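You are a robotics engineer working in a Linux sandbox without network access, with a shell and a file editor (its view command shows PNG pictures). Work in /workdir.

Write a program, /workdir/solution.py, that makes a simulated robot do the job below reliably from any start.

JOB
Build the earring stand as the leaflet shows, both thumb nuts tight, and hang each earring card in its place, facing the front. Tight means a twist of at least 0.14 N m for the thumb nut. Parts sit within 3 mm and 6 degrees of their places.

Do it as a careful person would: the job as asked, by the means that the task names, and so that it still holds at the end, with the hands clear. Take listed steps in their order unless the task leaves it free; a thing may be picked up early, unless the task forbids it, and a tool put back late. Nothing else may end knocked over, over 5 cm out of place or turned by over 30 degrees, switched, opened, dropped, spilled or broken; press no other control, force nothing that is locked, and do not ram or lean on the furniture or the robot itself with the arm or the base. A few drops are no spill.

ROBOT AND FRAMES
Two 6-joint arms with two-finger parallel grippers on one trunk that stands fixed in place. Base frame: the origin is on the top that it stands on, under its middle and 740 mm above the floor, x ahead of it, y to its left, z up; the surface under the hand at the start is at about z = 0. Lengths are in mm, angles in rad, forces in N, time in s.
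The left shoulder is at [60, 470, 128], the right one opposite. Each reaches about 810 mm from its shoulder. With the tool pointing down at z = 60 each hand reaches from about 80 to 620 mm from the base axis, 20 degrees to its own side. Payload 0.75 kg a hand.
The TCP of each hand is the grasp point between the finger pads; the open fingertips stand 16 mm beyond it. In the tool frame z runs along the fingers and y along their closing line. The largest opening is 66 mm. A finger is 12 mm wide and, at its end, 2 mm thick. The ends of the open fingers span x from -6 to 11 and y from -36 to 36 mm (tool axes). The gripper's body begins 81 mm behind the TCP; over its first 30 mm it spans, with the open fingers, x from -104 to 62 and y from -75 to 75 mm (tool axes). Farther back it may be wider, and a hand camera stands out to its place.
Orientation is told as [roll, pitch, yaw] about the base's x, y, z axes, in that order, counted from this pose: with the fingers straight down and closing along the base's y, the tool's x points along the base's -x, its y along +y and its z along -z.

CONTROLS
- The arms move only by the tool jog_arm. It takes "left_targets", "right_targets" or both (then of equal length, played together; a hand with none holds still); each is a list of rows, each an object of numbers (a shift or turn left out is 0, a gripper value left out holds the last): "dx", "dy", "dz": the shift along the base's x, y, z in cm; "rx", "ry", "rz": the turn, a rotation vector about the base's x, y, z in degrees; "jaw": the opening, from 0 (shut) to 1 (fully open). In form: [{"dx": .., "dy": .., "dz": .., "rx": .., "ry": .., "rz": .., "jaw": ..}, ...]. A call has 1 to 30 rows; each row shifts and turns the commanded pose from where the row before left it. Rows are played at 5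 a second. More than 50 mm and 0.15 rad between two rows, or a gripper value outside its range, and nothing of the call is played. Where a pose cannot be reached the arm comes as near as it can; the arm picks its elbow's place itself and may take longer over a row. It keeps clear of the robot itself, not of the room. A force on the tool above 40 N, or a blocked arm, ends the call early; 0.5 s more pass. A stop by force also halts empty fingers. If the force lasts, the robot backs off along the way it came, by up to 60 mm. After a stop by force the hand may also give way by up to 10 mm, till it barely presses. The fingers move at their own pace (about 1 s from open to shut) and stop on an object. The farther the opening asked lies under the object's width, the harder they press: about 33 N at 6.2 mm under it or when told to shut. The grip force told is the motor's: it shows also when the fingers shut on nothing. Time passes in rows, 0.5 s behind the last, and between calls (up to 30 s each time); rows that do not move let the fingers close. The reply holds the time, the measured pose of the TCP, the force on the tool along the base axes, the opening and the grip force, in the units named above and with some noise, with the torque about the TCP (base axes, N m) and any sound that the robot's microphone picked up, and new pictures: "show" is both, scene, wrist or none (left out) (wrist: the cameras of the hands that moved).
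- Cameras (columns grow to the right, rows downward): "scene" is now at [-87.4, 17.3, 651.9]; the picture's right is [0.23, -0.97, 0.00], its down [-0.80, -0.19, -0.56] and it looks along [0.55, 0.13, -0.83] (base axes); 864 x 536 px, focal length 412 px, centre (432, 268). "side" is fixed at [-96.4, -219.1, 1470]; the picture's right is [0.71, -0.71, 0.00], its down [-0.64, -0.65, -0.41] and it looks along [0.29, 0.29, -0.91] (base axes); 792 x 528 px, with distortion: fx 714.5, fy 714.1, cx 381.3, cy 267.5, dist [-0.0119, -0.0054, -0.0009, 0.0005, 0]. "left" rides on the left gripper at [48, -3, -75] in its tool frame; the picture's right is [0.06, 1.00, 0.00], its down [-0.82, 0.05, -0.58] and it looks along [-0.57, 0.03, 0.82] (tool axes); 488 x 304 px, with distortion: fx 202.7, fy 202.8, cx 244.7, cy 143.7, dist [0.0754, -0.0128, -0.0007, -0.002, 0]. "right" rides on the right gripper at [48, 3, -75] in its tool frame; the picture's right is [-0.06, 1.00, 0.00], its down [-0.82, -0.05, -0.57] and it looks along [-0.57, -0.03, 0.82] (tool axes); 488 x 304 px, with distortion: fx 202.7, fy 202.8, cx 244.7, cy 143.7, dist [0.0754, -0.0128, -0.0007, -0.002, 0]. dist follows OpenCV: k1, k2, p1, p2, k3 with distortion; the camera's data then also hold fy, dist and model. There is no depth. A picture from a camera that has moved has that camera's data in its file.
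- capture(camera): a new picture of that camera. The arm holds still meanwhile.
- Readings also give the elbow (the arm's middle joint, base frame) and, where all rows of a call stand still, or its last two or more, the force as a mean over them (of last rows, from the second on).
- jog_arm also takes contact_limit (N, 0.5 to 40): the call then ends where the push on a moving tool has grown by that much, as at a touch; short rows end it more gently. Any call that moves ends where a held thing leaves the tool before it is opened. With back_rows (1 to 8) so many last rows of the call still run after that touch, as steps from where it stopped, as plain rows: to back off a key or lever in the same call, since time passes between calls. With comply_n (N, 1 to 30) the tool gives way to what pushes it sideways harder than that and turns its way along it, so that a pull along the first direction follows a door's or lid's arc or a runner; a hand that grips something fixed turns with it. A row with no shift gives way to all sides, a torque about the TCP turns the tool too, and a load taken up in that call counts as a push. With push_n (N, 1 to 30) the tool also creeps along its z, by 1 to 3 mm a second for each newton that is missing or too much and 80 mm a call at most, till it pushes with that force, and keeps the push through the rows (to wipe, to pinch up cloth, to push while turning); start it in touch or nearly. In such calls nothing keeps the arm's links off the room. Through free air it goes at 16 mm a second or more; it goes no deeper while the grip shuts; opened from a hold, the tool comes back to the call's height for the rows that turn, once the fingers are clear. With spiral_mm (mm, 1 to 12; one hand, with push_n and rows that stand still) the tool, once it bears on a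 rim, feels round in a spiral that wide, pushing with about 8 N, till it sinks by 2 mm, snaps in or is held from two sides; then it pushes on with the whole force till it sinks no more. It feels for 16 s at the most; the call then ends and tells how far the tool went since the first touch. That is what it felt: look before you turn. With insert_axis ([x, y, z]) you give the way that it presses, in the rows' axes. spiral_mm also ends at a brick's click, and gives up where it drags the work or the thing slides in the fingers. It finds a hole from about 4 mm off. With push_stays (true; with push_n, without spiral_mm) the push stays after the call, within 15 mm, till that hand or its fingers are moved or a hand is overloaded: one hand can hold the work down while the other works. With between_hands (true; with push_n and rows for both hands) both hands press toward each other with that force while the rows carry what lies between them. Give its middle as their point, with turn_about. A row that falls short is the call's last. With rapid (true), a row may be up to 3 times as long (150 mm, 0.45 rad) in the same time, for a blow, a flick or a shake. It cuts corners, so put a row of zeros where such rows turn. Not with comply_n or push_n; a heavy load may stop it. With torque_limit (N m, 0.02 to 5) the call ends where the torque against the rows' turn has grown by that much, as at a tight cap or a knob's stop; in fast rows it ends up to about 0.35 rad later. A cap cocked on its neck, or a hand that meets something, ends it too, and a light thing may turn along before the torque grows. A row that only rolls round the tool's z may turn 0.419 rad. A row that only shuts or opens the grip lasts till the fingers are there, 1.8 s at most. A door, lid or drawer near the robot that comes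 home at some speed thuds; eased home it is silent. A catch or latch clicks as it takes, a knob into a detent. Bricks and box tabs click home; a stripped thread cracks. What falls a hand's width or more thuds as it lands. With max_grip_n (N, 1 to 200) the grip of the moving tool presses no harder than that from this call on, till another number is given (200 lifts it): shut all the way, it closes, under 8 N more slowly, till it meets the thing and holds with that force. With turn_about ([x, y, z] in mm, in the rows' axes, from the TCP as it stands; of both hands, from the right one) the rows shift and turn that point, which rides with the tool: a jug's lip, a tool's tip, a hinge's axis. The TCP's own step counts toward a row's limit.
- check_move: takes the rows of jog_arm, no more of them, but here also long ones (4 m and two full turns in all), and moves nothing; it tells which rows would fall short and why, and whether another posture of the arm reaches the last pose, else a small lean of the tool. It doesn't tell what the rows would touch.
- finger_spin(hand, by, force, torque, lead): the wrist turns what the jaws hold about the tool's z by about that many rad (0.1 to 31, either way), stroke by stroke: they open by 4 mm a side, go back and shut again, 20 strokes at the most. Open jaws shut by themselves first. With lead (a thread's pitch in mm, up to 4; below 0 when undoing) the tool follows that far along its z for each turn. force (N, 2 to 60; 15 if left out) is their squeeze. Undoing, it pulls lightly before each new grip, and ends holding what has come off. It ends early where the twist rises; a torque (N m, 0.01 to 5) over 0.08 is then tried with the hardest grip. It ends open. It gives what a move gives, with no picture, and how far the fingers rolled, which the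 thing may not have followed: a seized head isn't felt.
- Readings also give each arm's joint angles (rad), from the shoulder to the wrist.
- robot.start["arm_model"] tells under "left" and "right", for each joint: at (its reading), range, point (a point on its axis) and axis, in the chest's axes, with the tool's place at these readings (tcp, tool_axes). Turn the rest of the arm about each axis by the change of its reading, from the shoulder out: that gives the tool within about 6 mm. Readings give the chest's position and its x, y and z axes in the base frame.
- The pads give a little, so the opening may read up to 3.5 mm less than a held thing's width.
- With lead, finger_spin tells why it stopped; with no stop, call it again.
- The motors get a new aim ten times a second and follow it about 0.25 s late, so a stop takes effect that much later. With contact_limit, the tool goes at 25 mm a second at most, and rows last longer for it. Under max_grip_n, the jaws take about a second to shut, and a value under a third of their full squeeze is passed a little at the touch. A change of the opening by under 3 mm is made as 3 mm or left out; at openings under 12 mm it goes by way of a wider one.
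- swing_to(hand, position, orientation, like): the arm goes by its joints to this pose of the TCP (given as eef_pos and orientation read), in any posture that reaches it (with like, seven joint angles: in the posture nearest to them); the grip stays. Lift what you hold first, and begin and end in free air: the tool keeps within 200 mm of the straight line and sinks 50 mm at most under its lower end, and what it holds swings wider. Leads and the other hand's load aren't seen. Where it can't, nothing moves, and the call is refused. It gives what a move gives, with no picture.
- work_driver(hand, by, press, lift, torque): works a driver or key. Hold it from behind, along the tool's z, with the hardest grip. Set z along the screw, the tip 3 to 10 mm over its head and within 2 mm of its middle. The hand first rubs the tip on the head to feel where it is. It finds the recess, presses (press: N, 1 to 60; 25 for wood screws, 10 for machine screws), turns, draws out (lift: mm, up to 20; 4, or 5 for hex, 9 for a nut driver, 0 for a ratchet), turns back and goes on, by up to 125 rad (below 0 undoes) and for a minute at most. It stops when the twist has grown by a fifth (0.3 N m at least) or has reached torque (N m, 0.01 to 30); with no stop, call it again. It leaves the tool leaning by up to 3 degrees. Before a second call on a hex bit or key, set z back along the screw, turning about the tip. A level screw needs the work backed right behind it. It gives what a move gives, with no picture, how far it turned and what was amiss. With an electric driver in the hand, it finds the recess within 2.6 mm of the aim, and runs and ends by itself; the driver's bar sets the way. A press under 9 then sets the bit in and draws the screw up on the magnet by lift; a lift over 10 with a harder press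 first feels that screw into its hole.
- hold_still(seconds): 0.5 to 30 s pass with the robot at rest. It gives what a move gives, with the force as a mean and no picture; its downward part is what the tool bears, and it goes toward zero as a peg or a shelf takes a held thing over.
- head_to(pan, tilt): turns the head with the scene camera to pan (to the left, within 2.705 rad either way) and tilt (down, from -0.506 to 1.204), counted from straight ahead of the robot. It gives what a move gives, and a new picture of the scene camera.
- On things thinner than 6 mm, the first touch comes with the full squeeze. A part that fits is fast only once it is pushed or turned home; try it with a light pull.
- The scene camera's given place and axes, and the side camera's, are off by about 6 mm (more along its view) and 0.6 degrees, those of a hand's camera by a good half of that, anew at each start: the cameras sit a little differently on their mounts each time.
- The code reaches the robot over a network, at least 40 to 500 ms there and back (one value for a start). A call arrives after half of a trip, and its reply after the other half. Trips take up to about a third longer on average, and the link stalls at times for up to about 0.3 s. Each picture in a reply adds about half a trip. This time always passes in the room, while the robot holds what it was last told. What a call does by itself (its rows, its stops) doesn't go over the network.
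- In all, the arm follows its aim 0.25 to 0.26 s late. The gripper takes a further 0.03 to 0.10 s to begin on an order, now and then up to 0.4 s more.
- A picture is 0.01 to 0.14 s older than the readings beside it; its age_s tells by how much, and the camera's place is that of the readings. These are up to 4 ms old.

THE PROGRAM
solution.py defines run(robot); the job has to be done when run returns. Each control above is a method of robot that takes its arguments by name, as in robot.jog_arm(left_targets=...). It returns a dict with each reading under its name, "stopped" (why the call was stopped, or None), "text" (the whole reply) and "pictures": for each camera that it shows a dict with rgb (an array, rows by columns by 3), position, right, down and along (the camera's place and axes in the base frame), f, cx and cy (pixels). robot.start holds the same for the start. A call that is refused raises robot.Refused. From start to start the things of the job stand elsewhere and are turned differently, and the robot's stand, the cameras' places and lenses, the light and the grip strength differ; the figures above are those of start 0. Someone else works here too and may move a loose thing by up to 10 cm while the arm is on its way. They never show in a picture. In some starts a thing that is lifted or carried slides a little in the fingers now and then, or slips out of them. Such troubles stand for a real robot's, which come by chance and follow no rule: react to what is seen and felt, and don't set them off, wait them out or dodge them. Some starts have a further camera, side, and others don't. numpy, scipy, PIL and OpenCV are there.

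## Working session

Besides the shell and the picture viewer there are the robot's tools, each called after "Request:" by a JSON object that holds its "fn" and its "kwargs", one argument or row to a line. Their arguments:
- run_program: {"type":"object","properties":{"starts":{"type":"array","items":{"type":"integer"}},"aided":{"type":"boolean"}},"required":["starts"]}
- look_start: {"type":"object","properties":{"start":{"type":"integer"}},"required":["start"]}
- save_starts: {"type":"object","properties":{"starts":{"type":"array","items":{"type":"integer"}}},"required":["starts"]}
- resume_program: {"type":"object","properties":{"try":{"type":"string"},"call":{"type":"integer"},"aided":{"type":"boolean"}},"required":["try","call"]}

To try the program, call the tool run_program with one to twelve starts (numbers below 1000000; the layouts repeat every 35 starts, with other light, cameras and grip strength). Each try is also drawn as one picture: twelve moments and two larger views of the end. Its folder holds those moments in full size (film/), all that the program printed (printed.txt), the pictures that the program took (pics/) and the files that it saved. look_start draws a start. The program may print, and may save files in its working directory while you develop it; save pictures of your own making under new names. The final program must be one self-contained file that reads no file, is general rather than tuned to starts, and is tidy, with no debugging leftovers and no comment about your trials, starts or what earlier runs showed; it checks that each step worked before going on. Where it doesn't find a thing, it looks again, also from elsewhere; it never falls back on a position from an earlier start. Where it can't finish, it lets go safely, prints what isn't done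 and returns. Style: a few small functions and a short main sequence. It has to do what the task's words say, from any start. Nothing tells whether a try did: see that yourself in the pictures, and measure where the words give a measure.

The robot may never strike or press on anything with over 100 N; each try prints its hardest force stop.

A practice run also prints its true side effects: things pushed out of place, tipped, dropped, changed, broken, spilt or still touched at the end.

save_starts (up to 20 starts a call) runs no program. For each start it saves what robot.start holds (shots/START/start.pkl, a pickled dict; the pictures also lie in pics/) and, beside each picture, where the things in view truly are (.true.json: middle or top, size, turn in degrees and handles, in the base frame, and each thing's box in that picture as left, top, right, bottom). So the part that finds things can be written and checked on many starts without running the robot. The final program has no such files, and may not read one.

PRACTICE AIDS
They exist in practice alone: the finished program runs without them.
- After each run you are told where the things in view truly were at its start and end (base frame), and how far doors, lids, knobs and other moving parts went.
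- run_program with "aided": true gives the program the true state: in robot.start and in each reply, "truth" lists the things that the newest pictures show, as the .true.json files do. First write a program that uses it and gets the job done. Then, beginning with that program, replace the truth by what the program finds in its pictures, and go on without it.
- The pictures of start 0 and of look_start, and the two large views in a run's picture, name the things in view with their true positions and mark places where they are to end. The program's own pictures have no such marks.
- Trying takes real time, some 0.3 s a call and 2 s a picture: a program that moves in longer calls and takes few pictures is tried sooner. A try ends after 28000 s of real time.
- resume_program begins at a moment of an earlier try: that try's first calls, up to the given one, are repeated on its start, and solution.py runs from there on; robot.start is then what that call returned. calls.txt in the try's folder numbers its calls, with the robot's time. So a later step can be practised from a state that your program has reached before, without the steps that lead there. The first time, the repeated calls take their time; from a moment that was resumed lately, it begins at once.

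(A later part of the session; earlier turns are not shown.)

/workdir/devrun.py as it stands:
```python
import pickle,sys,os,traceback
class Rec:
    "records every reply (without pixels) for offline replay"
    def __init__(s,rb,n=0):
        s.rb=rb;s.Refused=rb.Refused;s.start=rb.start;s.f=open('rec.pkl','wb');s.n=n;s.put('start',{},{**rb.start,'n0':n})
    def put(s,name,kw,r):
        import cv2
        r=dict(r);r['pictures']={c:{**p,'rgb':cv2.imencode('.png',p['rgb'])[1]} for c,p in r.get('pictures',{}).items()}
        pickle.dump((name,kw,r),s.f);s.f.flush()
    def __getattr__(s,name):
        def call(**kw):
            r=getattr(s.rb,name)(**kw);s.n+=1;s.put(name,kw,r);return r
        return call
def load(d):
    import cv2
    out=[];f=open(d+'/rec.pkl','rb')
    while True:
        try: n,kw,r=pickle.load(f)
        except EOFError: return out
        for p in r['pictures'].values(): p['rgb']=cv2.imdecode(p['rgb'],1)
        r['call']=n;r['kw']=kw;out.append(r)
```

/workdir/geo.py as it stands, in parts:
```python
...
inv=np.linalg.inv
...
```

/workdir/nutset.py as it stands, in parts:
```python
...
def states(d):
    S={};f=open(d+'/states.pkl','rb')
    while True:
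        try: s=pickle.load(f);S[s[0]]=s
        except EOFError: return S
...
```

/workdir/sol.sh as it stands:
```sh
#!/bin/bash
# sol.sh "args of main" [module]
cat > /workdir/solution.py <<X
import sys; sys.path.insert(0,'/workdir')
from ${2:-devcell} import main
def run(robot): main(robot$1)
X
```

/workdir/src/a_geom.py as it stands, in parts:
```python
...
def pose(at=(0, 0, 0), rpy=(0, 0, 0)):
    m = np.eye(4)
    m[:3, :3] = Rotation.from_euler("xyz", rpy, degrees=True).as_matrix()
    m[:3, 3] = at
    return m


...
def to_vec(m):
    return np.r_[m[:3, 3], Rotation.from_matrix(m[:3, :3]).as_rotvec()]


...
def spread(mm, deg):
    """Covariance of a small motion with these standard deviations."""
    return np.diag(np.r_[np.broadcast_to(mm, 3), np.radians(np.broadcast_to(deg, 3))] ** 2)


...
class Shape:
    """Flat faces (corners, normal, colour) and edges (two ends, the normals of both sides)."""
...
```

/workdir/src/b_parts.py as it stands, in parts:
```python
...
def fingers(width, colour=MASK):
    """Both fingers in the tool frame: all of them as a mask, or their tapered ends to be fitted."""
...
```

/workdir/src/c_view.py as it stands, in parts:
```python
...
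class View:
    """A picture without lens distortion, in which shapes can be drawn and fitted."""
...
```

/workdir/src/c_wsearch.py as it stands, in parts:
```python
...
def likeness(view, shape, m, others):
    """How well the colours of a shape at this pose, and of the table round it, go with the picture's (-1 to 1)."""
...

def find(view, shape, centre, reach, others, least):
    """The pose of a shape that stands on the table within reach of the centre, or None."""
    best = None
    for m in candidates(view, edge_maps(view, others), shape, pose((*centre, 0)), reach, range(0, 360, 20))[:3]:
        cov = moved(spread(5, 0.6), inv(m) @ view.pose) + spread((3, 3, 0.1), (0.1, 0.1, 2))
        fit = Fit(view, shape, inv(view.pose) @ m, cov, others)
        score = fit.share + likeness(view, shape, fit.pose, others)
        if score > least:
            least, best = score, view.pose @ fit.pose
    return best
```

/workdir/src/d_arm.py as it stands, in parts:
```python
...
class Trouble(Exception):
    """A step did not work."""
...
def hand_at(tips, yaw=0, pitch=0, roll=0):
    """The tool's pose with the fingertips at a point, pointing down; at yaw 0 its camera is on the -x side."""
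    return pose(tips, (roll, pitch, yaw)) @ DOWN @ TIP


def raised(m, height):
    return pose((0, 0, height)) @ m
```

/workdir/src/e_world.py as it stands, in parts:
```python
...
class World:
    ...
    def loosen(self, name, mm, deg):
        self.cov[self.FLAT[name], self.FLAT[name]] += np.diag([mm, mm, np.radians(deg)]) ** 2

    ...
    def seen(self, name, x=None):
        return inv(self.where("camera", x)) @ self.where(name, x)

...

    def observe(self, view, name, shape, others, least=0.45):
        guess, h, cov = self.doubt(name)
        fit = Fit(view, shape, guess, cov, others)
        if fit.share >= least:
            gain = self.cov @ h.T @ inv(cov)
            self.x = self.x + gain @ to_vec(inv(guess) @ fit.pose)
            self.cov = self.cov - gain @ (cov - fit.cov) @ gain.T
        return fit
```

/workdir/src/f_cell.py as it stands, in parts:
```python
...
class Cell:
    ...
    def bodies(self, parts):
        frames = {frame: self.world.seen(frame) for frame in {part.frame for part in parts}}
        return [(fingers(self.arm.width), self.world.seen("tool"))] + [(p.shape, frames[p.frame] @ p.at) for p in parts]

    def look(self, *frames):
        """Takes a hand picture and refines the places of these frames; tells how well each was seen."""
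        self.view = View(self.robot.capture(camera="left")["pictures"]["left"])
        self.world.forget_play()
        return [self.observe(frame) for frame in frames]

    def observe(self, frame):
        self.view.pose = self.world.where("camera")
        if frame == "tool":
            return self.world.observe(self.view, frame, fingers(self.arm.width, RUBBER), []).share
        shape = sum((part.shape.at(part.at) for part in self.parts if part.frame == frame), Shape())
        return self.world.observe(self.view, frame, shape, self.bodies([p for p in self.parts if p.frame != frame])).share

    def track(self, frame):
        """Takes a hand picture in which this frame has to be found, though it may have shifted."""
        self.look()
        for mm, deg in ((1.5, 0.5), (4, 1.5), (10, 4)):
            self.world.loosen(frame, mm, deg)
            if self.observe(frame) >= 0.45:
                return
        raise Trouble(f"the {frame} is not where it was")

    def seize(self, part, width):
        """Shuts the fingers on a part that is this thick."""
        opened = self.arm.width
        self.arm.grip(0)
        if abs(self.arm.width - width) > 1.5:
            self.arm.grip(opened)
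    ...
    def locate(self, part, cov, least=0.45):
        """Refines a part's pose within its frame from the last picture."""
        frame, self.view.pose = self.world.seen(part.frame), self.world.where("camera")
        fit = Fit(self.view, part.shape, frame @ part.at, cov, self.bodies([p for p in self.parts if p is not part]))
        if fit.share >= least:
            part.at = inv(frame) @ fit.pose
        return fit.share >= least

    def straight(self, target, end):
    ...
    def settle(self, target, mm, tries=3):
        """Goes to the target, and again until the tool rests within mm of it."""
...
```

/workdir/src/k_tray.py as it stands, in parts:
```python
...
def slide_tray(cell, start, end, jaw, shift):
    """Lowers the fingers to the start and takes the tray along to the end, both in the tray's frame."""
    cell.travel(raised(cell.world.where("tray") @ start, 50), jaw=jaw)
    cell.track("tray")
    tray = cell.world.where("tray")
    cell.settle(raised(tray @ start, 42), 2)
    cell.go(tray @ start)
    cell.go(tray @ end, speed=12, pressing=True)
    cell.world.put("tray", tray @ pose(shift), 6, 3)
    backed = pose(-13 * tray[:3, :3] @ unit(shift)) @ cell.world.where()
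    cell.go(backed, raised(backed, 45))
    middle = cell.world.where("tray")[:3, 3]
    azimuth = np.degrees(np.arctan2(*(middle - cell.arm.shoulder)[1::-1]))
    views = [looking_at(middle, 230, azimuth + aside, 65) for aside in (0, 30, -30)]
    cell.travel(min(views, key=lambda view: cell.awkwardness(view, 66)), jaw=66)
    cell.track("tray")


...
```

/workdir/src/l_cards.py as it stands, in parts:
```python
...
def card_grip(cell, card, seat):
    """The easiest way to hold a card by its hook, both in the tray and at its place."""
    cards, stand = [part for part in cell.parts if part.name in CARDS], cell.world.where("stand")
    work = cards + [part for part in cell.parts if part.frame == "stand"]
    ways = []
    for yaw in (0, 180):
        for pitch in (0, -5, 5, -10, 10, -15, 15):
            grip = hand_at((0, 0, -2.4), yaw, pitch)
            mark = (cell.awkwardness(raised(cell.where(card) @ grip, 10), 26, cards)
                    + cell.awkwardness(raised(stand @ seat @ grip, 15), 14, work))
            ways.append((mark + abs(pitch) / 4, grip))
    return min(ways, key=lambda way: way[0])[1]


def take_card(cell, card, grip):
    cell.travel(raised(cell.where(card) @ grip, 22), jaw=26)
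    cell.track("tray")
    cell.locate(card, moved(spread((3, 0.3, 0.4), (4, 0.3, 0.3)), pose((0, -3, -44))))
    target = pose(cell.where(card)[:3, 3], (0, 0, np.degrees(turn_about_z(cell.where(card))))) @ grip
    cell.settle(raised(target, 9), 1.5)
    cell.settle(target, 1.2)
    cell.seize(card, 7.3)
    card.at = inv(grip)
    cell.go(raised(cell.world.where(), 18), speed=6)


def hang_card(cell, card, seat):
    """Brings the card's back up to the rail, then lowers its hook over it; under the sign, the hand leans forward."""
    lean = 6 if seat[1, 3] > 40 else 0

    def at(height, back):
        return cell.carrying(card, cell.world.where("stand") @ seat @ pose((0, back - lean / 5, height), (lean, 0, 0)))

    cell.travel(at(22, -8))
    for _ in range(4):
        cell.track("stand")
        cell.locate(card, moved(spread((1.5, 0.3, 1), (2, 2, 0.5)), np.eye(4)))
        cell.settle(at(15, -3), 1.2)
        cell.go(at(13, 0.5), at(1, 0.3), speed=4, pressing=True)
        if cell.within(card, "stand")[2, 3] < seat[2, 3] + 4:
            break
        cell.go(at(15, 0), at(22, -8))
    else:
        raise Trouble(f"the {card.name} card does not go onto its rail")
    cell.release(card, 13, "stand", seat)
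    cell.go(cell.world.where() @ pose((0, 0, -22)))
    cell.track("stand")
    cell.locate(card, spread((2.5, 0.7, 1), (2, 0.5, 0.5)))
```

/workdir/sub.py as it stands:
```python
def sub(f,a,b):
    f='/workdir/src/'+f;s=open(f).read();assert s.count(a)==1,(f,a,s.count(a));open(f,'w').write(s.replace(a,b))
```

View /workdir/v/a.png

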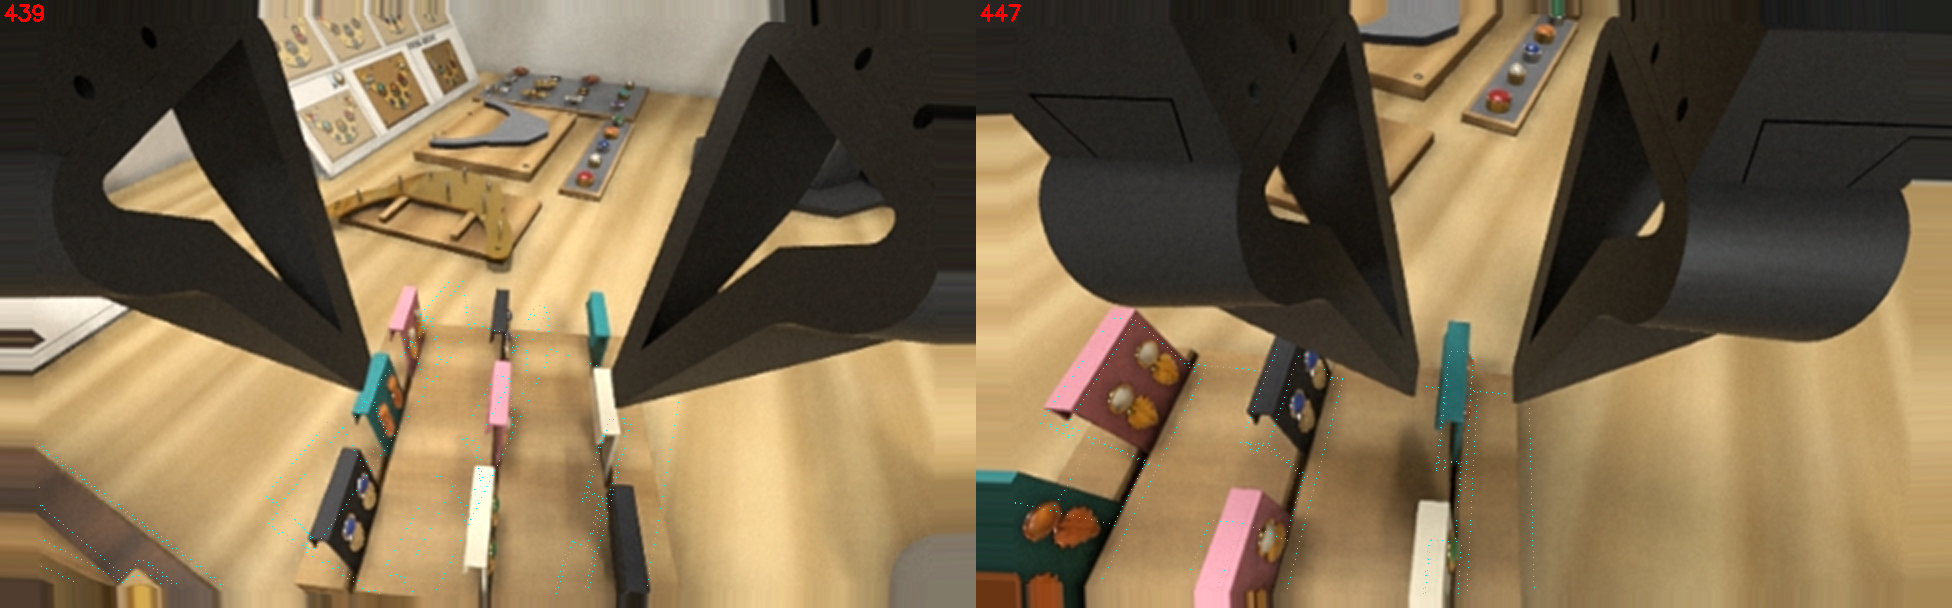

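```bash
cd /workdir; cat nutset.py; cat > t18.py <<'E'
from dev import *
from devrun import load
import re,multiprocessing as mp
SH={'base':BASE,'rack':RACK,'tray':TRAY,'side':SIDE,'rail':RAIL,'sign':SIGN,'nut':NUT,'leaflet':LEAFLET,**CARDS}
def job(d):
    S={};f=open(d+'/states.pkl','rb')
    while True:
        try: s=pickle.load(f);S[s[0]]=s
        except EOFError: break
    L=load(d);out=[];rng=np.random.default_rng(1);seen=set()
    for l in open(d+'/log.txt'):
        m=re.match(r'(\d+) +observe (stand|rack|tray) (\S+)',l)
        if not m or (m[1],m[2]) in seen: continue
        seen.add((m[1],m[2]));n,fr=int(m[1]),m[2]
        if fr=='stand' and rng.random()<.6: continue
        _,cam,tool_,w,parts=S[n];v=View(L[n]['pictures']['left']);v.pose=cam
        F=[p[2] for p in parts if p[1]==fr][0]
        sh=sum((SH[k].at(inv(F)@m) for k,f_,m in parts if f_==fr),Shape());oth=[(SH[k],inv(cam)@m) for k,f_,m in parts if f_!=fr]+[(fingers(w),inv(cam)@tool_)]
        cov=spread((5,5,1.5),(.5,.5,2))
        f=Fit(v,sh,inv(cam)@F,cov,oth);r=[f.share,likeness(v,sh,f.pose,oth)]
        for k in range(2):
            a=rng.uniform(0,7);o=pose(np.r_[np.cos(a),np.sin(a),0]*rng.uniform(25,70),(0,0,rng.normal()*10))
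            g=Fit(v,sh,inv(cam)@F@o,spread((10,10,1.5),(.5,.5,4)),oth)
            r+=[g.share,likeness(v,sh,g.pose,oth)] if norm(to_vec(inv(f.pose)@g.pose)[:3])>5 else [np.nan]*2
        out.append((fr,d[-2:],n,f.count,*r))
    return out
if __name__=='__main__':
    R=sum(mp.Pool(6).map(job,['runs/027_start%d'%s for s in (4,6,10,13,11,12)]),[]);pickle.dump(R,open('/tmp/t18.pkl','wb'))
    for fr in ('stand','rack','tray'):
        A=np.array([r[4:] for r in R if r[0]==fr]);T=A[:,:2];Fa=np.r_[A[:,2:4],A[:,4:]];Fa=Fa[~np.isnan(Fa[:,0])]
        print(fr,len(T),len(Fa))
        for nm,g in (('share',lambda a:a[:,0]),('like',lambda a:a[:,1]),('sum',lambda a:a.sum(1))):
            print('  ',nm,'true',np.percentile(g(T),[0,3,10,50]).round(2),'false',np.percentile(g(Fa),[50,90,97,100]).round(2))
E
nproc; time OMP_NUM_THREADS=1 python3 t18.py
```

```text
from dev import *
from devrun import load
import re
SH={'base':BASE,'rack':RACK,'tray':TRAY,'side':SIDE,'rail':RAIL,'sign':SIGN,'nut':NUT,'leaflet':LEAFLET,**CARDS}
def states(d):
    S={};f=open(d+'/states.pkl','rb')
    while True:
        try: s=pickle.load(f);S[s[0]]=s
        except EOFError: return S
def items(pats,what='locate nut'):
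    for pat in pats:
      for d in sorted(glob.glob('/workdir/runs/'+pat)):
        if not os.path.exists(d+'/states.pkl'): continue
        S=states(d);L=load(d);n0=L[0].get('n0',0)
        for l in open(d+'/log.txt'):
            if re.search(what,l):
                n=int(l.split()[0])
                if n in S and 'left' in L[n-n0]['pictures']:
                    _,cam,tool_,w,parts=S[n];v=View(L[n-n0]['pictures']['left']);v.pose=cam
                    yield d.split('/')[-1],n,l,v,tool_,w,parts
if __name__=='__main__':
    ims=[]
    for d,n,l,v,t,w,parts in items(sys.argv[1:]):
        fr=l.split()[3]
        m=min([m for k,f,m in parts if k=='nut' and f==fr],key=lambda m:norm(m[:3,3]-t[:3,3]))
        u=v.pixels(place(inv(v.pose)@m,(0,0,12))).astype(int)
        im=cv2.getRectSubPix(v.rgb,(90,90),tuple(u.astype(float).tolist()));im=cv2.resize(im[::-1,::-1],None,fx=2,fy=2,interpolation=cv2.INTER_CUBIC)
        cv2.putText(im,'%s %d %s'%(d[1:3]+d[9:],n,l.split()[5][:4]),(2,12),0,.45,(255,0,0),1);ims.append(im)
    save(tile(ims,8));print(len(ims))
2
stand 126 243
   share true [0.   0.42 0.59 0.7 ] false [0.24 0.54 0.7  0.75]
   like true [0.   0.03 0.11 0.48] false [0.13 0.38 0.48 0.69]
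   sum true [0.   0.52 0.77 1.14] false [0.38 0.86 1.02 1.32]
rack 48 95
   share true [0.68 0.7  0.72 0.77] false [0.38 0.63 0.72 0.77]
   like true [0.16 0.17 0.23 0.57] false [0.13 0.57 0.63 0.64]
   sum true [0.88 0.89 0.97 1.34] false [0.49 1.19 1.26 1.33]
tray 71 131
   share true [0.18 0.42 0.46 0.7 ] false [0.33 0.52 0.58 0.69]
   like true [0.28 0.46 0.55 0.65] false [0.15 0.41 0.55 0.64]
   sum true [0.47 0.98 1.07 1.32] false [0.49 0.81 1.07 1.31]
real	0m30.290s
user	0m58.667s
sys	0m0.973s
```

```bash
cd /workdir; python3 - <<'E'
from sub import sub
sub('f_cell.py','''        self.look()
        for mm, deg in ((1.5, 0.5), (4, 1.5), (10, 4)):
            self.world.loosen(frame, mm, deg)
            if self.observe(frame) >= 0.45:
                return
        raise Trouble(f"the {frame} is not where it was")
''','''        self.look()
        world, before, results = self.world, (self.world.x, self.world.cov), []
        for mm, deg in ((1.5, 0.5), (4, 1.5), (10, 5)):
            world.x, world.cov = (array.copy() for array in before)
            world.loosen(frame, mm, deg)
            results.append((self.observe(frame, 0.38) - mm / 200, world.x, world.cov))
            if results[-1][0] > 0.58:
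                break
        share, world.x, world.cov = max(results, key=lambda result: result[0])
        if share < 0.38:
            raise Trouble(f"the {frame} is not where it was")
''')
sub('f_cell.py','''    def observe(self, frame):
''','''    def observe(self, frame, least=0.45):
''')
sub('f_cell.py','''fingers(self.arm.width, RUBBER), []).share''','''fingers(self.arm.width, RUBBER), [], least)''')
sub('f_cell.py','''self.bodies([p for p in self.parts if p.frame != frame])).share''','''self.bodies([p for p in self.parts if p.frame != frame]), least)''')
sub('e_world.py','others, least=0.45):','others, least):')
sub('e_world.py','''        return fit
''','''        return fit.share
''')
sub('k_tray.py','tray @ pose(shift), 6, 3)','tray @ pose(shift), 6, 6)')
sub('l_cards.py','hand_at((0, 0, -2.4), yaw, pitch)','hand_at((0, 0, -4), yaw, pitch)')
sub('l_cards.py','cell.settle(raised(target, 9), 1.5)','cell.settle(raised(target, 10), 1.5)')
sub('l_cards.py','np.eye(4)))','np.eye(4)), 0.3)')
E
./sol.sh ",None,99,3"
```

```text
(no output)
```

Request:
{"fn": "run_program", "kwargs": {
  "starts": [1,2,3,4,5,7,8,9,10,11,14,15],
  "aided": true
}}

```text
start 1: the program ran to its end; ended at 1213 s after 637 calls; force stops 0; side effects: none; picture: runs/031_start1/film.png
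truly, at the start (base frame, mm): earring stand base middle [415.0, 194.0, 18.0], turned -87.0 degrees; stepped side middle [405.0, 494.0, 84.0], turned -88.0 degrees; stepped side middle [406.0, 454.0, 84.0], turned -88.0 degrees; card rail middle [403.0, 340.0, 32.0], turned 2.0 degrees; card rail middle [402.0, 366.0, 32.0], turned 2.0 degrees; card rail middle [401.0, 392.0, 32.0], turned 2.0 degrees; stall sign middle [400.0, 418.0, 45.0], turned 2.0 degrees; earring card middle [418.0, -23.0, 31.0], turned -81.0 degrees; earring card middle [354.0, 23.0, 31.0], turned -81.0 degrees; earring card middle [482.0, -70.0, 31.0], turned -81.0 degrees; earring card middle [371.0, -87.0, 31.0], turned -81.0 degrees; earring card middle [409.0, 32.0, 31.0], turned -81.0 degrees; earring card middle [473.0, -15.0, 31.0], turned -81.0 degrees; earring card middle [426.0, -79.0, 31.0], turned -81.0 degrees; earring card middle [362.0, -32.0, 31.0], turned -81.0 degrees; earring card middle [465.0, 40.0, 31.0], turned -81.0 degrees
truly, at the end (base frame, mm): earring stand base middle [411.0, 188.0, 18.0], turned -85.0 degrees; stepped side middle [405.0, 272.0, 84.0], turned -85.0 degrees; stepped side middle [420.0, 103.0, 84.0], turned -85.0 degrees; card rail middle [387.0, 185.0, 74.0], turned -85.0 degrees; card rail middle [425.0, 188.0, 102.0], turned -85.0 degrees; card rail middle [463.0, 192.0, 130.0], turned -85.0 degrees; stall sign middle [488.0, 194.0, 171.0], turned -85.0 degrees; earring card middle [382.0, 236.0, 61.0], turned -85.0 degrees; earring card middle [458.0, 243.0, 117.0], turned -85.0 degrees; earring card middle [391.0, 131.0, 61.0], turned -85.0 degrees; earring card middle [421.0, 241.0, 89.0], turned -85.0 degrees; earring card middle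 [425.0, 189.0, 89.0], turned -85.0 degrees; earring card middle [430.0, 137.0, 89.0], turned -85.0 degrees; earring card middle [468.0, 138.0, 117.0], turned -84.0 degrees; earring card middle [463.0, 191.0, 117.0], turned -85.0 degrees; earring card middle [352.0, 175.0, 21.0], turned -83.0 degrees
['16@601 a move was cut short: stopped in row 20 ']

start 2: the program ran to its end; ended at 1152 s after 577 calls; force stops 0; side effects: none; picture: runs/031_start2/film.png
truly, at the start (base frame, mm): earring stand base middle [225.0, 195.0, 18.0], turned -177.0 degrees; stepped side middle [381.0, 511.0, 84.0], turned -94.0 degrees; stepped side middle [379.0, 471.0, 84.0], turned -94.0 degrees; card rail middle [364.0, 358.0, 32.0], turned -4.0 degrees; card rail middle [365.0, 384.0, 32.0], turned -4.0 degrees; card rail middle [367.0, 410.0, 32.0], turned -4.0 degrees; stall sign middle [369.0, 435.0, 45.0], turned -4.0 degrees; earring card middle [436.0, 23.0, 31.0], turned -92.0 degrees; earring card middle [381.0, 80.0, 31.0], turned -92.0 degrees; earring card middle [490.0, -35.0, 31.0], turned -92.0 degrees; earring card middle [378.0, -32.0, 31.0], turned -92.0 degrees; earring card middle [437.0, 79.0, 31.0], turned -92.0 degrees; earring card middle [492.0, 21.0, 31.0], turned -92.0 degrees; earring card middle [434.0, -33.0, 31.0], turned -92.0 degrees; earring card middle [380.0, 24.0, 31.0], turned -92.0 degrees; earring card middle [493.0, 77.0, 31.0], turned -92.0 degrees
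truly, at the end (base frame, mm): earring stand base middle [221.0, 204.0, 18.0], turned -177.0 degrees; stepped side middle [306.0, 205.0, 84.0], turned -178.0 degrees; stepped side middle [136.0, 198.0, 84.0], turned -177.0 degrees; card rail middle [220.0, 227.0, 74.0], turned 2.0 degrees; card rail middle [222.0, 189.0, 102.0], turned 2.0 degrees; card rail middle [223.0, 152.0, 130.0], turned 2.0 degrees; stall sign middle [224.0, 125.0, 171.0], turned 2.0 degrees; earring card middle [272.0, 230.0, 61.0], turned -178.0 degrees; earring card middle [276.0, 154.0, 117.0], turned -178.0 degrees; earring card middle [476.0, -5.0, 21.0], turned -108.0 degrees; earring card middle [274.0, 192.0, 89.0], turned -178.0 degrees; earring card middle [222.0, 190.0, 89.0], turned -177.0 degrees; earring card middle [169.0, 187.0, 89.0], turned -178.0 degrees; earring card middle [173.0, 149.0, 117.0], turned -178.0 degrees; earring card middle [223.0, 151.0, 117.0], turned -178.0 degrees; earring card middle [221.0, 228.0, 61.0], turned -178.0 degrees
['17@566 a move was cut short: stopped in row 8 (']

start 3: the program ran to its end; ended at 1062 s after 576 calls; force stops 0; side effects: none; picture: runs/031_start3/film.png
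truly, at the start (base frame, mm): earring stand base middle [398.0, 206.0, 18.0], turned -92.0 degrees; stepped side middle [365.0, 517.0, 84.0], turned -93.0 degrees; stepped side middle [364.0, 477.0, 84.0], turned -93.0 degrees; card rail middle [350.0, 364.0, 32.0], turned -3.0 degrees; card rail middle [352.0, 390.0, 32.0], turned -3.0 degrees; card rail middle [353.0, 416.0, 32.0], turned -3.0 degrees; stall sign middle [354.0, 442.0, 45.0], turned -3.0 degrees; earring card middle [410.0, -17.0, 31.0], turned -82.0 degrees; earring card middle [347.0, 31.0, 31.0], turned -82.0 degrees; earring card middle [473.0, -65.0, 31.0], turned -82.0 degrees; earring card middle [362.0, -80.0, 31.0], turned -82.0 degrees; earring card middle [402.0, 39.0, 31.0], turned -82.0 degrees; earring card middle [465.0, -10.0, 31.0], turned -82.0 degrees; earring card middle [417.0, -72.0, 31.0], turned -82.0 degrees; earring card middle [354.0, -24.0, 31.0], turned -82.0 degrees; earring card middle [458.0, 46.0, 31.0], turned -82.0 degrees
truly, at the end (base frame, mm): earring stand base middle [392.0, 205.0, 18.0], turned -92.0 degrees; stepped side middle [396.0, 290.0, 84.0], turned -92.0 degrees; stepped side middle [390.0, 120.0, 84.0], turned -92.0 degrees; card rail middle [367.0, 206.0, 74.0], turned -92.0 degrees; card rail middle [405.0, 205.0, 102.0], turned -92.0 degrees; card rail middle [443.0, 204.0, 130.0], turned -92.0 degrees; stall sign middle [471.0, 203.0, 171.0], turned -92.0 degrees; earring card middle [370.0, 258.0, 61.0], turned -92.0 degrees; earring card middle [445.0, 256.0, 117.0], turned -92.0 degrees; earring card middle [365.0, 154.0, 61.0], turned -92.0 degrees; earring card middle [408.0, 258.0, 89.0], turned -92.0 degrees; earring card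 middle [406.0, 205.0, 89.0], turned -92.0 degrees; earring card middle [404.0, 152.0, 89.0], turned -92.0 degrees; earring card middle [442.0, 151.0, 117.0], turned -92.0 degrees; earring card middle [443.0, 204.0, 117.0], turned -92.0 degrees; earring card middle [368.0, 207.0, 61.0], turned -92.0 degrees
[]

start 4: the program ran to its end; ended at 78 s after 31 calls; force stops 0; side effects: none; picture: runs/031_start4/film.png
truly, at the start (base frame, mm): earring stand base middle [404.0, 213.0, 18.0], turned -92.0 degrees; stepped side middle [360.0, 515.0, 84.0], turned -89.0 degrees; stepped side middle [361.0, 475.0, 84.0], turned -89.0 degrees; card rail middle [355.0, 361.0, 32.0], turned 1.0 degrees; card rail middle [355.0, 387.0, 32.0], turned 1.0 degrees; card rail middle [354.0, 413.0, 32.0], turned 1.0 degrees; stall sign middle [354.0, 439.0, 45.0], turned 1.0 degrees; earring card middle [435.0, -19.0, 31.0], turned -93.0 degrees; earring card middle [382.0, 39.0, 31.0], turned -93.0 degrees; earring card middle [489.0, -78.0, 31.0], turned -93.0 degrees; earring card middle [377.0, -73.0, 31.0], turned -93.0 degrees; earring card middle [438.0, 36.0, 31.0], turned -93.0 degrees; earring card middle [491.0, -22.0, 31.0], turned -93.0 degrees; earring card middle [433.0, -75.0, 31.0], turned -93.0 degrees; earring card middle [379.0, -17.0, 31.0], turned -93.0 degrees; earring card middle [494.0, 34.0, 31.0], turned -93.0 degrees
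truly, at the end (base frame, mm): earring stand base middle [404.0, 213.0, 18.0], turned -92.0 degrees; stepped side middle [344.0, 497.0, 92.0], turned -90.0 degrees; stepped side middle [402.0, 127.0, 84.0], turned -92.0 degrees; card rail middle [355.0, 361.0, 32.0], turned 1.0 degrees; card rail middle [355.0, 387.0, 32.0], turned 1.0 degrees; card rail middle [354.0, 412.0, 32.0], turned 1.0 degrees; stall sign middle [354.0, 438.0, 45.0], turned 1.0 degrees; earring card middle [435.0, -19.0, 31.0], turned -93.0 degrees; earring card middle [382.0, 39.0, 31.0], turned -93.0 degrees; earring card middle [489.0, -78.0, 31.0], turned -93.0 degrees; earring card middle [377.0, -73.0, 31.0], turned -93.0 degrees; earring card middle [438.0, 36.0, 31.0], turned -93.0 degrees; earring card middle [491.0, -22.0, 31.0], turned -93.0 degrees; earring card middle [433.0, -75.0, 31.0], turned -93.0 degrees; earring card middle [379.0, -17.0, 31.0], turned -93.0 degrees; earring card middle [494.0, 34.0, 31.0], turned -93.0 degrees
['1@31 a move was cut short: stopped in row 5 (']

start 5: the program ran to its end; ended at 1105 s after 530 calls; force stops 0; side effects: none; picture: runs/031_start5/film.png
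truly, at the start (base frame, mm): earring stand base middle [319.0, 207.0, 18.0], turned -3.0 degrees; stepped side middle [367.0, 522.0, 84.0], turned -92.0 degrees; stepped side middle [366.0, 482.0, 84.0], turned -92.0 degrees; card rail middle [353.0, 369.0, 32.0], turned -2.0 degrees; card rail middle [354.0, 395.0, 32.0], turned -2.0 degrees; card rail middle [355.0, 421.0, 32.0], turned -2.0 degrees; stall sign middle [356.0, 446.0, 45.0], turned -2.0 degrees; earring card middle [418.0, -41.0, 31.0], turned -87.0 degrees; earring card middle [359.0, 12.0, 31.0], turned -87.0 degrees; earring card middle [476.0, -94.0, 31.0], turned -87.0 degrees; earring card middle [365.0, -100.0, 31.0], turned -87.0 degrees; earring card middle [415.0, 15.0, 31.0], turned -87.0 degrees; earring card middle [474.0, -38.0, 31.0], turned -87.0 degrees; earring card middle [420.0, -97.0, 31.0], turned -87.0 degrees; earring card middle [362.0, -44.0, 31.0], turned -87.0 degrees; earring card middle [471.0, 18.0, 31.0], turned -87.0 degrees
truly, at the end (base frame, mm): earring stand base middle [324.0, 209.0, 18.0], turned -2.0 degrees; stepped side middle [239.0, 213.0, 84.0], turned -2.0 degrees; stepped side middle [409.0, 208.0, 84.0], turned -2.0 degrees; card rail middle [324.0, 185.0, 74.0], turned -2.0 degrees; card rail middle [325.0, 223.0, 102.0], turned -2.0 degrees; card rail middle [326.0, 261.0, 130.0], turned -2.0 degrees; stall sign middle [326.0, 287.0, 171.0], turned -1.0 degrees; earring card middle [273.0, 186.0, 61.0], turned -1.0 degrees; earring card middle [270.0, 262.0, 117.0], turned -2.0 degrees; earring card middle [376.0, 183.0, 61.0], turned -2.0 degrees; earring card middle [274.0, 224.0, 89.0], turned -2.0 degrees; earring card middle [326.0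, 222.0, 89.0], turned -2.0 degrees; earring card middle [377.0, 222.0, 89.0], turned -2.0 degrees; earring card middle [380.0, 259.0, 117.0], turned -2.0 degrees; earring card middle [328.0, 261.0, 117.0], turned -1.0 degrees; earring card middle [324.0, 185.0, 61.0], turned -2.0 degrees
[]

start 7: the program ran to its end; ended at 1000 s after 515 calls; force stops 0; side effects: none; picture: runs/031_start7/film.png
truly, at the start (base frame, mm): earring stand base middle [387.0, 196.0, 18.0], turned -87.0 degrees; stepped side middle [389.0, 507.0, 84.0], turned -86.0 degrees; stepped side middle [392.0, 467.0, 84.0], turned -86.0 degrees; card rail middle [391.0, 353.0, 32.0], turned 4.0 degrees; card rail middle [390.0, 379.0, 32.0], turned 4.0 degrees; card rail middle [388.0, 405.0, 32.0], turned 4.0 degrees; stall sign middle [386.0, 431.0, 45.0], turned 4.0 degrees; earring card middle [432.0, -20.0, 31.0], turned -87.0 degrees; earring card middle [373.0, 33.0, 31.0], turned -87.0 degrees; earring card middle [491.0, -73.0, 31.0], turned -87.0 degrees; earring card middle [379.0, -79.0, 31.0], turned -87.0 degrees; earring card middle [429.0, 36.0, 31.0], turned -87.0 degrees; earring card middle [488.0, -17.0, 31.0], turned -87.0 degrees; earring card middle [435.0, -76.0, 31.0], turned -87.0 degrees; earring card middle [376.0, -23.0, 31.0], turned -87.0 degrees; earring card middle [485.0, 39.0, 31.0], turned -87.0 degrees
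truly, at the end (base frame, mm): earring stand base middle [379.0, 198.0, 18.0], turned -86.0 degrees; stepped side middle [374.0, 283.0, 84.0], turned -85.0 degrees; stepped side middle [387.0, 114.0, 84.0], turned -86.0 degrees; card rail middle [391.0, 353.0, 32.0], turned 4.0 degrees; card rail middle [392.0, 199.0, 102.0], turned -85.0 degrees; card rail middle [430.0, 202.0, 130.0], turned -85.0 degrees; stall sign middle [456.0, 204.0, 171.0], turned -85.0 degrees; earring card middle [426.0, -21.0, 31.0], turned -78.0 degrees; earring card middle [426.0, 254.0, 117.0], turned -85.0 degrees; earring card middle [493.0, -63.0, 31.0], turned -78.0 degrees; earring card middle [388.0, 251.0, 89.0], turned -85.0 degrees; earring card middle [393.0, 198.0, 89.0], turned -85.0 degrees; earring card middle [397.0, 147.0, 89.0], turned -86.0 degrees; earring card middle [435.0, 150.0, 117.0], turned -86.0 degrees; earring card middle [430.0, 202.0, 117.0], turned -85.0 degrees; earring card middle [470.0, 44.0, 31.0], turned -78.0 degrees
['4@344 gave up', '15@502 no rail', '16@503 no rail', '17@504 no rail']

start 8: the program ran to its end; ended at 1050 s after 561 calls; force stops 0; side effects: none; picture: runs/031_start8/film.png
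truly, at the start (base frame, mm): earring stand base middle [341.0, 206.0, 18.0], turned -11.0 degrees; stepped side middle [423.0, 513.0, 84.0], turned -98.0 degrees; stepped side middle [417.0, 474.0, 84.0], turned -98.0 degrees; card rail middle [395.0, 362.0, 32.0], turned -8.0 degrees; card rail middle [398.0, 388.0, 32.0], turned -8.0 degrees; card rail middle [401.0, 413.0, 32.0], turned -8.0 degrees; stall sign middle [405.0, 439.0, 45.0], turned -8.0 degrees; earring card middle [414.0, -40.0, 31.0], turned -88.0 degrees; earring card middle [356.0, 14.0, 31.0], turned -88.0 degrees; earring card middle [472.0, -94.0, 31.0], turned -88.0 degrees; earring card middle [360.0, -98.0, 31.0], turned -88.0 degrees; earring card middle [412.0, 16.0, 31.0], turned -88.0 degrees; earring card middle [470.0, -38.0, 31.0], turned -88.0 degrees; earring card middle [416.0, -96.0, 31.0], turned -88.0 degrees; earring card middle [358.0, -42.0, 31.0], turned -88.0 degrees; earring card middle [468.0, 18.0, 31.0], turned -88.0 degrees
truly, at the end (base frame, mm): earring stand base middle [349.0, 207.0, 18.0], turned -9.0 degrees; stepped side middle [265.0, 222.0, 84.0], turned -9.0 degrees; stepped side middle [433.0, 196.0, 84.0], turned -9.0 degrees; card rail middle [345.0, 183.0, 74.0], turned -9.0 degrees; card rail middle [351.0, 220.0, 102.0], turned -9.0 degrees; card rail middle [357.0, 258.0, 130.0], turned -9.0 degrees; stall sign middle [361.0, 285.0, 171.0], turned -9.0 degrees; earring card middle [294.0, 191.0, 61.0], turned -9.0 degrees; earring card middle [303.0, 266.0, 117.0], turned -9.0 degrees; earring card middle [397.0, 175.0, 61.0], turned -9.0 degrees; earring card middle [298.0, 228.0, 89.0], turned -9.0 degrees; earring card middle [350.0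, 220.0, 89.0], turned -9.0 degrees; earring card middle [402.0, 212.0, 89.0], turned -9.0 degrees; earring card middle [409.0, 250.0, 117.0], turned -9.0 degrees; earring card middle [358.0, 258.0, 117.0], turned -9.0 degrees; earring card middle [346.0, 183.0, 61.0], turned -9.0 degrees
[]

start 9: the program ran to its end; ended at 773 s after 403 calls; force stops 0; side effects: none; picture: runs/031_start9/film.png
truly, at the start (base frame, mm): earring stand base middle [375.0, 185.0, 18.0], turned -89.0 degrees; stepped side middle [416.0, 496.0, 84.0], turned -92.0 degrees; stepped side middle [414.0, 456.0, 84.0], turned -92.0 degrees; card rail middle [403.0, 342.0, 32.0], turned -2.0 degrees; card rail middle [404.0, 368.0, 32.0], turned -2.0 degrees; card rail middle [405.0, 394.0, 32.0], turned -2.0 degrees; stall sign middle [405.0, 420.0, 45.0], turned -2.0 degrees; earring card middle [434.0, -33.0, 31.0], turned -85.0 degrees; earring card middle [374.0, 18.0, 31.0], turned -85.0 degrees; earring card middle [494.0, -85.0, 31.0], turned -85.0 degrees; earring card middle [383.0, -94.0, 31.0], turned -85.0 degrees; earring card middle [429.0, 22.0, 31.0], turned -85.0 degrees; earring card middle [490.0, -29.0, 31.0], turned -85.0 degrees; earring card middle [439.0, -89.0, 31.0], turned -85.0 degrees; earring card middle [378.0, -38.0, 31.0], turned -85.0 degrees; earring card middle [485.0, 27.0, 31.0], turned -85.0 degrees
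truly, at the end (base frame, mm): earring stand base middle [376.0, 183.0, 18.0], turned -89.0 degrees; stepped side middle [377.0, 269.0, 84.0], turned -89.0 degrees; stepped side middle [379.0, 98.0, 84.0], turned -89.0 degrees; card rail middle [403.0, 342.0, 32.0], turned -2.0 degrees; card rail middle [390.0, 184.0, 102.0], turned -89.0 degrees; card rail middle [428.0, 185.0, 130.0], turned -89.0 degrees; stall sign middle [454.0, 185.0, 171.0], turned -89.0 degrees; earring card middle [429.0, -41.0, 31.0], turned -86.0 degrees; earring card middle [427.0, 236.0, 117.0], turned -89.0 degrees; earring card middle [488.0, -91.0, 31.0], turned -86.0 degrees; earring card middle [389.0, 237.0, 89.0], turned -89.0 degrees; earring card middle [390.0, 183.0, 89.0], turned -89.0 degrees; earring card middle [390.0, 131.0, 89.0], turned -89.0 degrees; earring card middle [429.0, 133.0, 117.0], turned -89.0 degrees; earring card middle [429.0, 184.0, 117.0], turned -89.0 degrees; earring card middle [481.0, 18.0, 31.0], turned -86.0 degrees
['3@190 a move was cut short: stopped in row 17 ', '4@230 gave up', '15@390 no rail', '16@391 no rail', '17@392 no rail']

start 10: the program ran to its end; ended at 1104 s after 555 calls; force stops 0; side effects: none; picture: runs/031_start10/film.png
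truly, at the start (base frame, mm): earring stand base middle [353.0, 189.0, 18.0], turned -169.0 degrees; stepped side middle [287.0, 510.0, 84.0], turned -83.0 degrees; stepped side middle [292.0, 470.0, 84.0], turned -83.0 degrees; card rail middle [299.0, 356.0, 32.0], turned 7.0 degrees; card rail middle [296.0, 382.0, 32.0], turned 7.0 degrees; card rail middle [292.0, 407.0, 32.0], turned 7.0 degrees; stall sign middle [289.0, 433.0, 45.0], turned 7.0 degrees; earring card middle [411.0, -39.0, 31.0], turned -96.0 degrees; earring card middle [361.0, 22.0, 31.0], turned -96.0 degrees; earring card middle [461.0, -100.0, 31.0], turned -96.0 degrees; earring card middle [350.0, -89.0, 31.0], turned -96.0 degrees; earring card middle [416.0, 17.0, 31.0], turned -96.0 degrees; earring card middle [467.0, -44.0, 31.0], turned -96.0 degrees; earring card middle [405.0, -95.0, 31.0], turned -96.0 degrees; earring card middle [355.0, -33.0, 31.0], turned -96.0 degrees; earring card middle [472.0, 11.0, 31.0], turned -96.0 degrees
truly, at the end (base frame, mm): earring stand base middle [351.0, 204.0, 18.0], turned -172.0 degrees; stepped side middle [436.0, 215.0, 84.0], turned -172.0 degrees; stepped side middle [267.0, 191.0, 84.0], turned -172.0 degrees; card rail middle [348.0, 228.0, 74.0], turned 8.0 degrees; card rail middle [354.0, 191.0, 102.0], turned 8.0 degrees; card rail middle [359.0, 154.0, 130.0], turned 8.0 degrees; stall sign middle [362.0, 128.0, 171.0], turned 8.0 degrees; earring card middle [400.0, 236.0, 61.0], turned -172.0 degrees; earring card middle [410.0, 161.0, 117.0], turned -172.0 degrees; earring card middle [297.0, 221.0, 61.0], turned -172.0 degrees; earring card middle [405.0, 199.0, 89.0], turned -172.0 degrees; earring card middle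 [354.0, 191.0, 89.0], turned -172.0 degrees; earring card middle [303.0, 184.0, 89.0], turned -171.0 degrees; earring card middle [307.0, 146.0, 117.0], turned -172.0 degrees; earring card middle [359.0, 153.0, 117.0], turned -172.0 degrees; earring card middle [348.0, 229.0, 61.0], turned -172.0 degrees
[]

start 11: the program ran to its end; ended at 1174 s after 541 calls; force stops 0; side effects: none; picture: runs/031_start11/film.png
truly, at the start (base frame, mm): earring stand base middle [339.0, 188.0, 18.0], turned 168.0 degrees; stepped side middle [341.0, 505.0, 84.0], turned -85.0 degrees; stepped side middle [345.0, 465.0, 84.0], turned -85.0 degrees; card rail middle [347.0, 351.0, 32.0], turned 5.0 degrees; card rail middle [345.0, 377.0, 32.0], turned 5.0 degrees; card rail middle [342.0, 403.0, 32.0], turned 5.0 degrees; stall sign middle [340.0, 429.0, 45.0], turned 5.0 degrees; earring card middle [420.0, -22.0, 31.0], turned -92.0 degrees; earring card middle [366.0, 36.0, 31.0], turned -92.0 degrees; earring card middle [474.0, -80.0, 31.0], turned -92.0 degrees; earring card middle [363.0, -76.0, 31.0], turned -92.0 degrees; earring card middle [422.0, 34.0, 31.0], turned -92.0 degrees; earring card middle [476.0, -24.0, 31.0], turned -92.0 degrees; earring card middle [418.0, -78.0, 31.0], turned -92.0 degrees; earring card middle [364.0, -20.0, 31.0], turned -92.0 degrees; earring card middle [478.0, 32.0, 31.0], turned -92.0 degrees
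truly, at the end (base frame, mm): earring stand base middle [334.0, 192.0, 18.0], turned 169.0 degrees; stepped side middle [417.0, 175.0, 84.0], turned 169.0 degrees; stepped side middle [250.0, 206.0, 84.0], turned 170.0 degrees; card rail middle [339.0, 216.0, 74.0], turned -11.0 degrees; card rail middle [332.0, 179.0, 102.0], turned -11.0 degrees; card rail middle [324.0, 141.0, 130.0], turned -11.0 degrees; stall sign middle [320.0, 115.0, 171.0], turned -11.0 degrees; earring card middle [390.0, 206.0, 61.0], turned 169.0 degrees; earring card middle [377.0, 132.0, 117.0], turned 169.0 degrees; earring card middle [287.0, 226.0, 61.0], turned 169.0 degrees; earring card middle [382.0, 169.0, 89.0], turned 170.0 degrees; earring card middle [331.0, 178.0, 89.0], turned 170.0 degrees; earring card middle [282.0, 188.0, 89.0], turned 169.0 degrees; earring card middle [274.0, 150.0, 117.0], turned 169.0 degrees; earring card middle [326.0, 141.0, 117.0], turned 170.0 degrees; earring card middle [339.0, 216.0, 61.0], turned 169.0 degrees
[]

start 14: the program ran to its end; ended at 1150 s after 572 calls; force stops 0; side effects: none; picture: runs/031_start14/film.png
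truly, at the start (base frame, mm): earring stand base middle [269.0, 210.0, 18.0], turned -177.0 degrees; stepped side middle [413.0, 518.0, 84.0], turned -93.0 degrees; stepped side middle [411.0, 478.0, 84.0], turned -93.0 degrees; card rail middle [397.0, 364.0, 32.0], turned -3.0 degrees; card rail middle [399.0, 390.0, 32.0], turned -3.0 degrees; card rail middle [400.0, 416.0, 32.0], turned -3.0 degrees; stall sign middle [401.0, 442.0, 45.0], turned -3.0 degrees; earring card middle [421.0, -20.0, 31.0], turned -95.0 degrees; earring card middle [370.0, 40.0, 31.0], turned -95.0 degrees; earring card middle [472.0, -81.0, 31.0], turned -95.0 degrees; earring card middle [360.0, -71.0, 31.0], turned -95.0 degrees; earring card middle [425.0, 36.0, 31.0], turned -95.0 degrees; earring card middle [476.0, -25.0, 31.0], turned -95.0 degrees; earring card middle [416.0, -76.0, 31.0], turned -95.0 degrees; earring card middle [365.0, -15.0, 31.0], turned -95.0 degrees; earring card middle [481.0, 31.0, 31.0], turned -95.0 degrees
truly, at the end (base frame, mm): earring stand base middle [265.0, 213.0, 18.0], turned -176.0 degrees; stepped side middle [350.0, 216.0, 84.0], turned -176.0 degrees; stepped side middle [181.0, 205.0, 84.0], turned -176.0 degrees; card rail middle [264.0, 236.0, 74.0], turned 4.0 degrees; card rail middle [267.0, 198.0, 102.0], turned 4.0 degrees; card rail middle [269.0, 161.0, 130.0], turned 4.0 degrees; stall sign middle [271.0, 133.0, 171.0], turned 4.0 degrees; earring card middle [315.0, 240.0, 61.0], turned -176.0 degrees; earring card middle [321.0, 165.0, 117.0], turned -176.0 degrees; earring card middle [213.0, 233.0, 61.0], turned -176.0 degrees; earring card middle [319.0, 202.0, 89.0], turned -176.0 degrees; earring card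 middle [267.0, 199.0, 89.0], turned -176.0 degrees; earring card middle [213.0, 195.0, 89.0], turned -176.0 degrees; earring card middle [218.0, 156.0, 117.0], turned -176.0 degrees; earring card middle [270.0, 160.0, 117.0], turned -176.0 degrees; earring card middle [265.0, 237.0, 61.0], turned -176.0 degrees
[]

start 15: the program ran to its end; ended at 1082 s after 534 calls; force stops 0; side effects: none; picture: runs/031_start15/film.png
truly, at the start (base frame, mm): earring stand base middle [292.0, 204.0, 18.0], turned -95.0 degrees; stepped side middle [302.0, 511.0, 84.0], turned -92.0 degrees; stepped side middle [301.0, 471.0, 84.0], turned -92.0 degrees; card rail middle [290.0, 357.0, 32.0], turned -2.0 degrees; card rail middle [291.0, 383.0, 32.0], turned -2.0 degrees; card rail middle [292.0, 409.0, 32.0], turned -2.0 degrees; stall sign middle [292.0, 435.0, 45.0], turned -2.0 degrees; earring card middle [381.0, -37.0, 31.0], turned -97.0 degrees; earring card middle [333.0, 26.0, 31.0], turned -97.0 degrees; earring card middle [430.0, -100.0, 31.0], turned -97.0 degrees; earring card middle [319.0, -85.0, 31.0], turned -97.0 degrees; earring card middle [389.0, 19.0, 31.0], turned -97.0 degrees; earring card middle [437.0, -44.0, 31.0], turned -97.0 degrees; earring card middle [374.0, -92.0, 31.0], turned -97.0 degrees; earring card middle [326.0, -30.0, 31.0], turned -97.0 degrees; earring card middle [444.0, 11.0, 31.0], turned -97.0 degrees
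truly, at the end (base frame, mm): earring stand base middle [284.0, 203.0, 18.0], turned -94.0 degrees; stepped side middle [291.0, 288.0, 84.0], turned -93.0 degrees; stepped side middle [280.0, 118.0, 84.0], turned -93.0 degrees; card rail middle [260.0, 204.0, 74.0], turned -94.0 degrees; card rail middle [297.0, 202.0, 102.0], turned -94.0 degrees; card rail middle [335.0, 200.0, 130.0], turned -94.0 degrees; stall sign middle [361.0, 198.0, 171.0], turned -94.0 degrees; earring card middle [263.0, 256.0, 61.0], turned -93.0 degrees; earring card middle [338.0, 251.0, 117.0], turned -94.0 degrees; earring card middle [256.0, 152.0, 61.0], turned -94.0 degrees; earring card middle [301.0, 253.0, 89.0], turned -94.0 degrees; earring card middle [297.0, 203.0, 89.0], turned -94.0 degrees; earring card middle [294.0, 150.0, 89.0], turned -94.0 degrees; earring card middle [332.0, 147.0, 117.0], turned -94.0 degrees; earring card middle [336.0, 199.0, 117.0], turned -93.0 degrees; earring card middle [259.0, 205.0, 61.0], turned -94.0 degrees
[]
```

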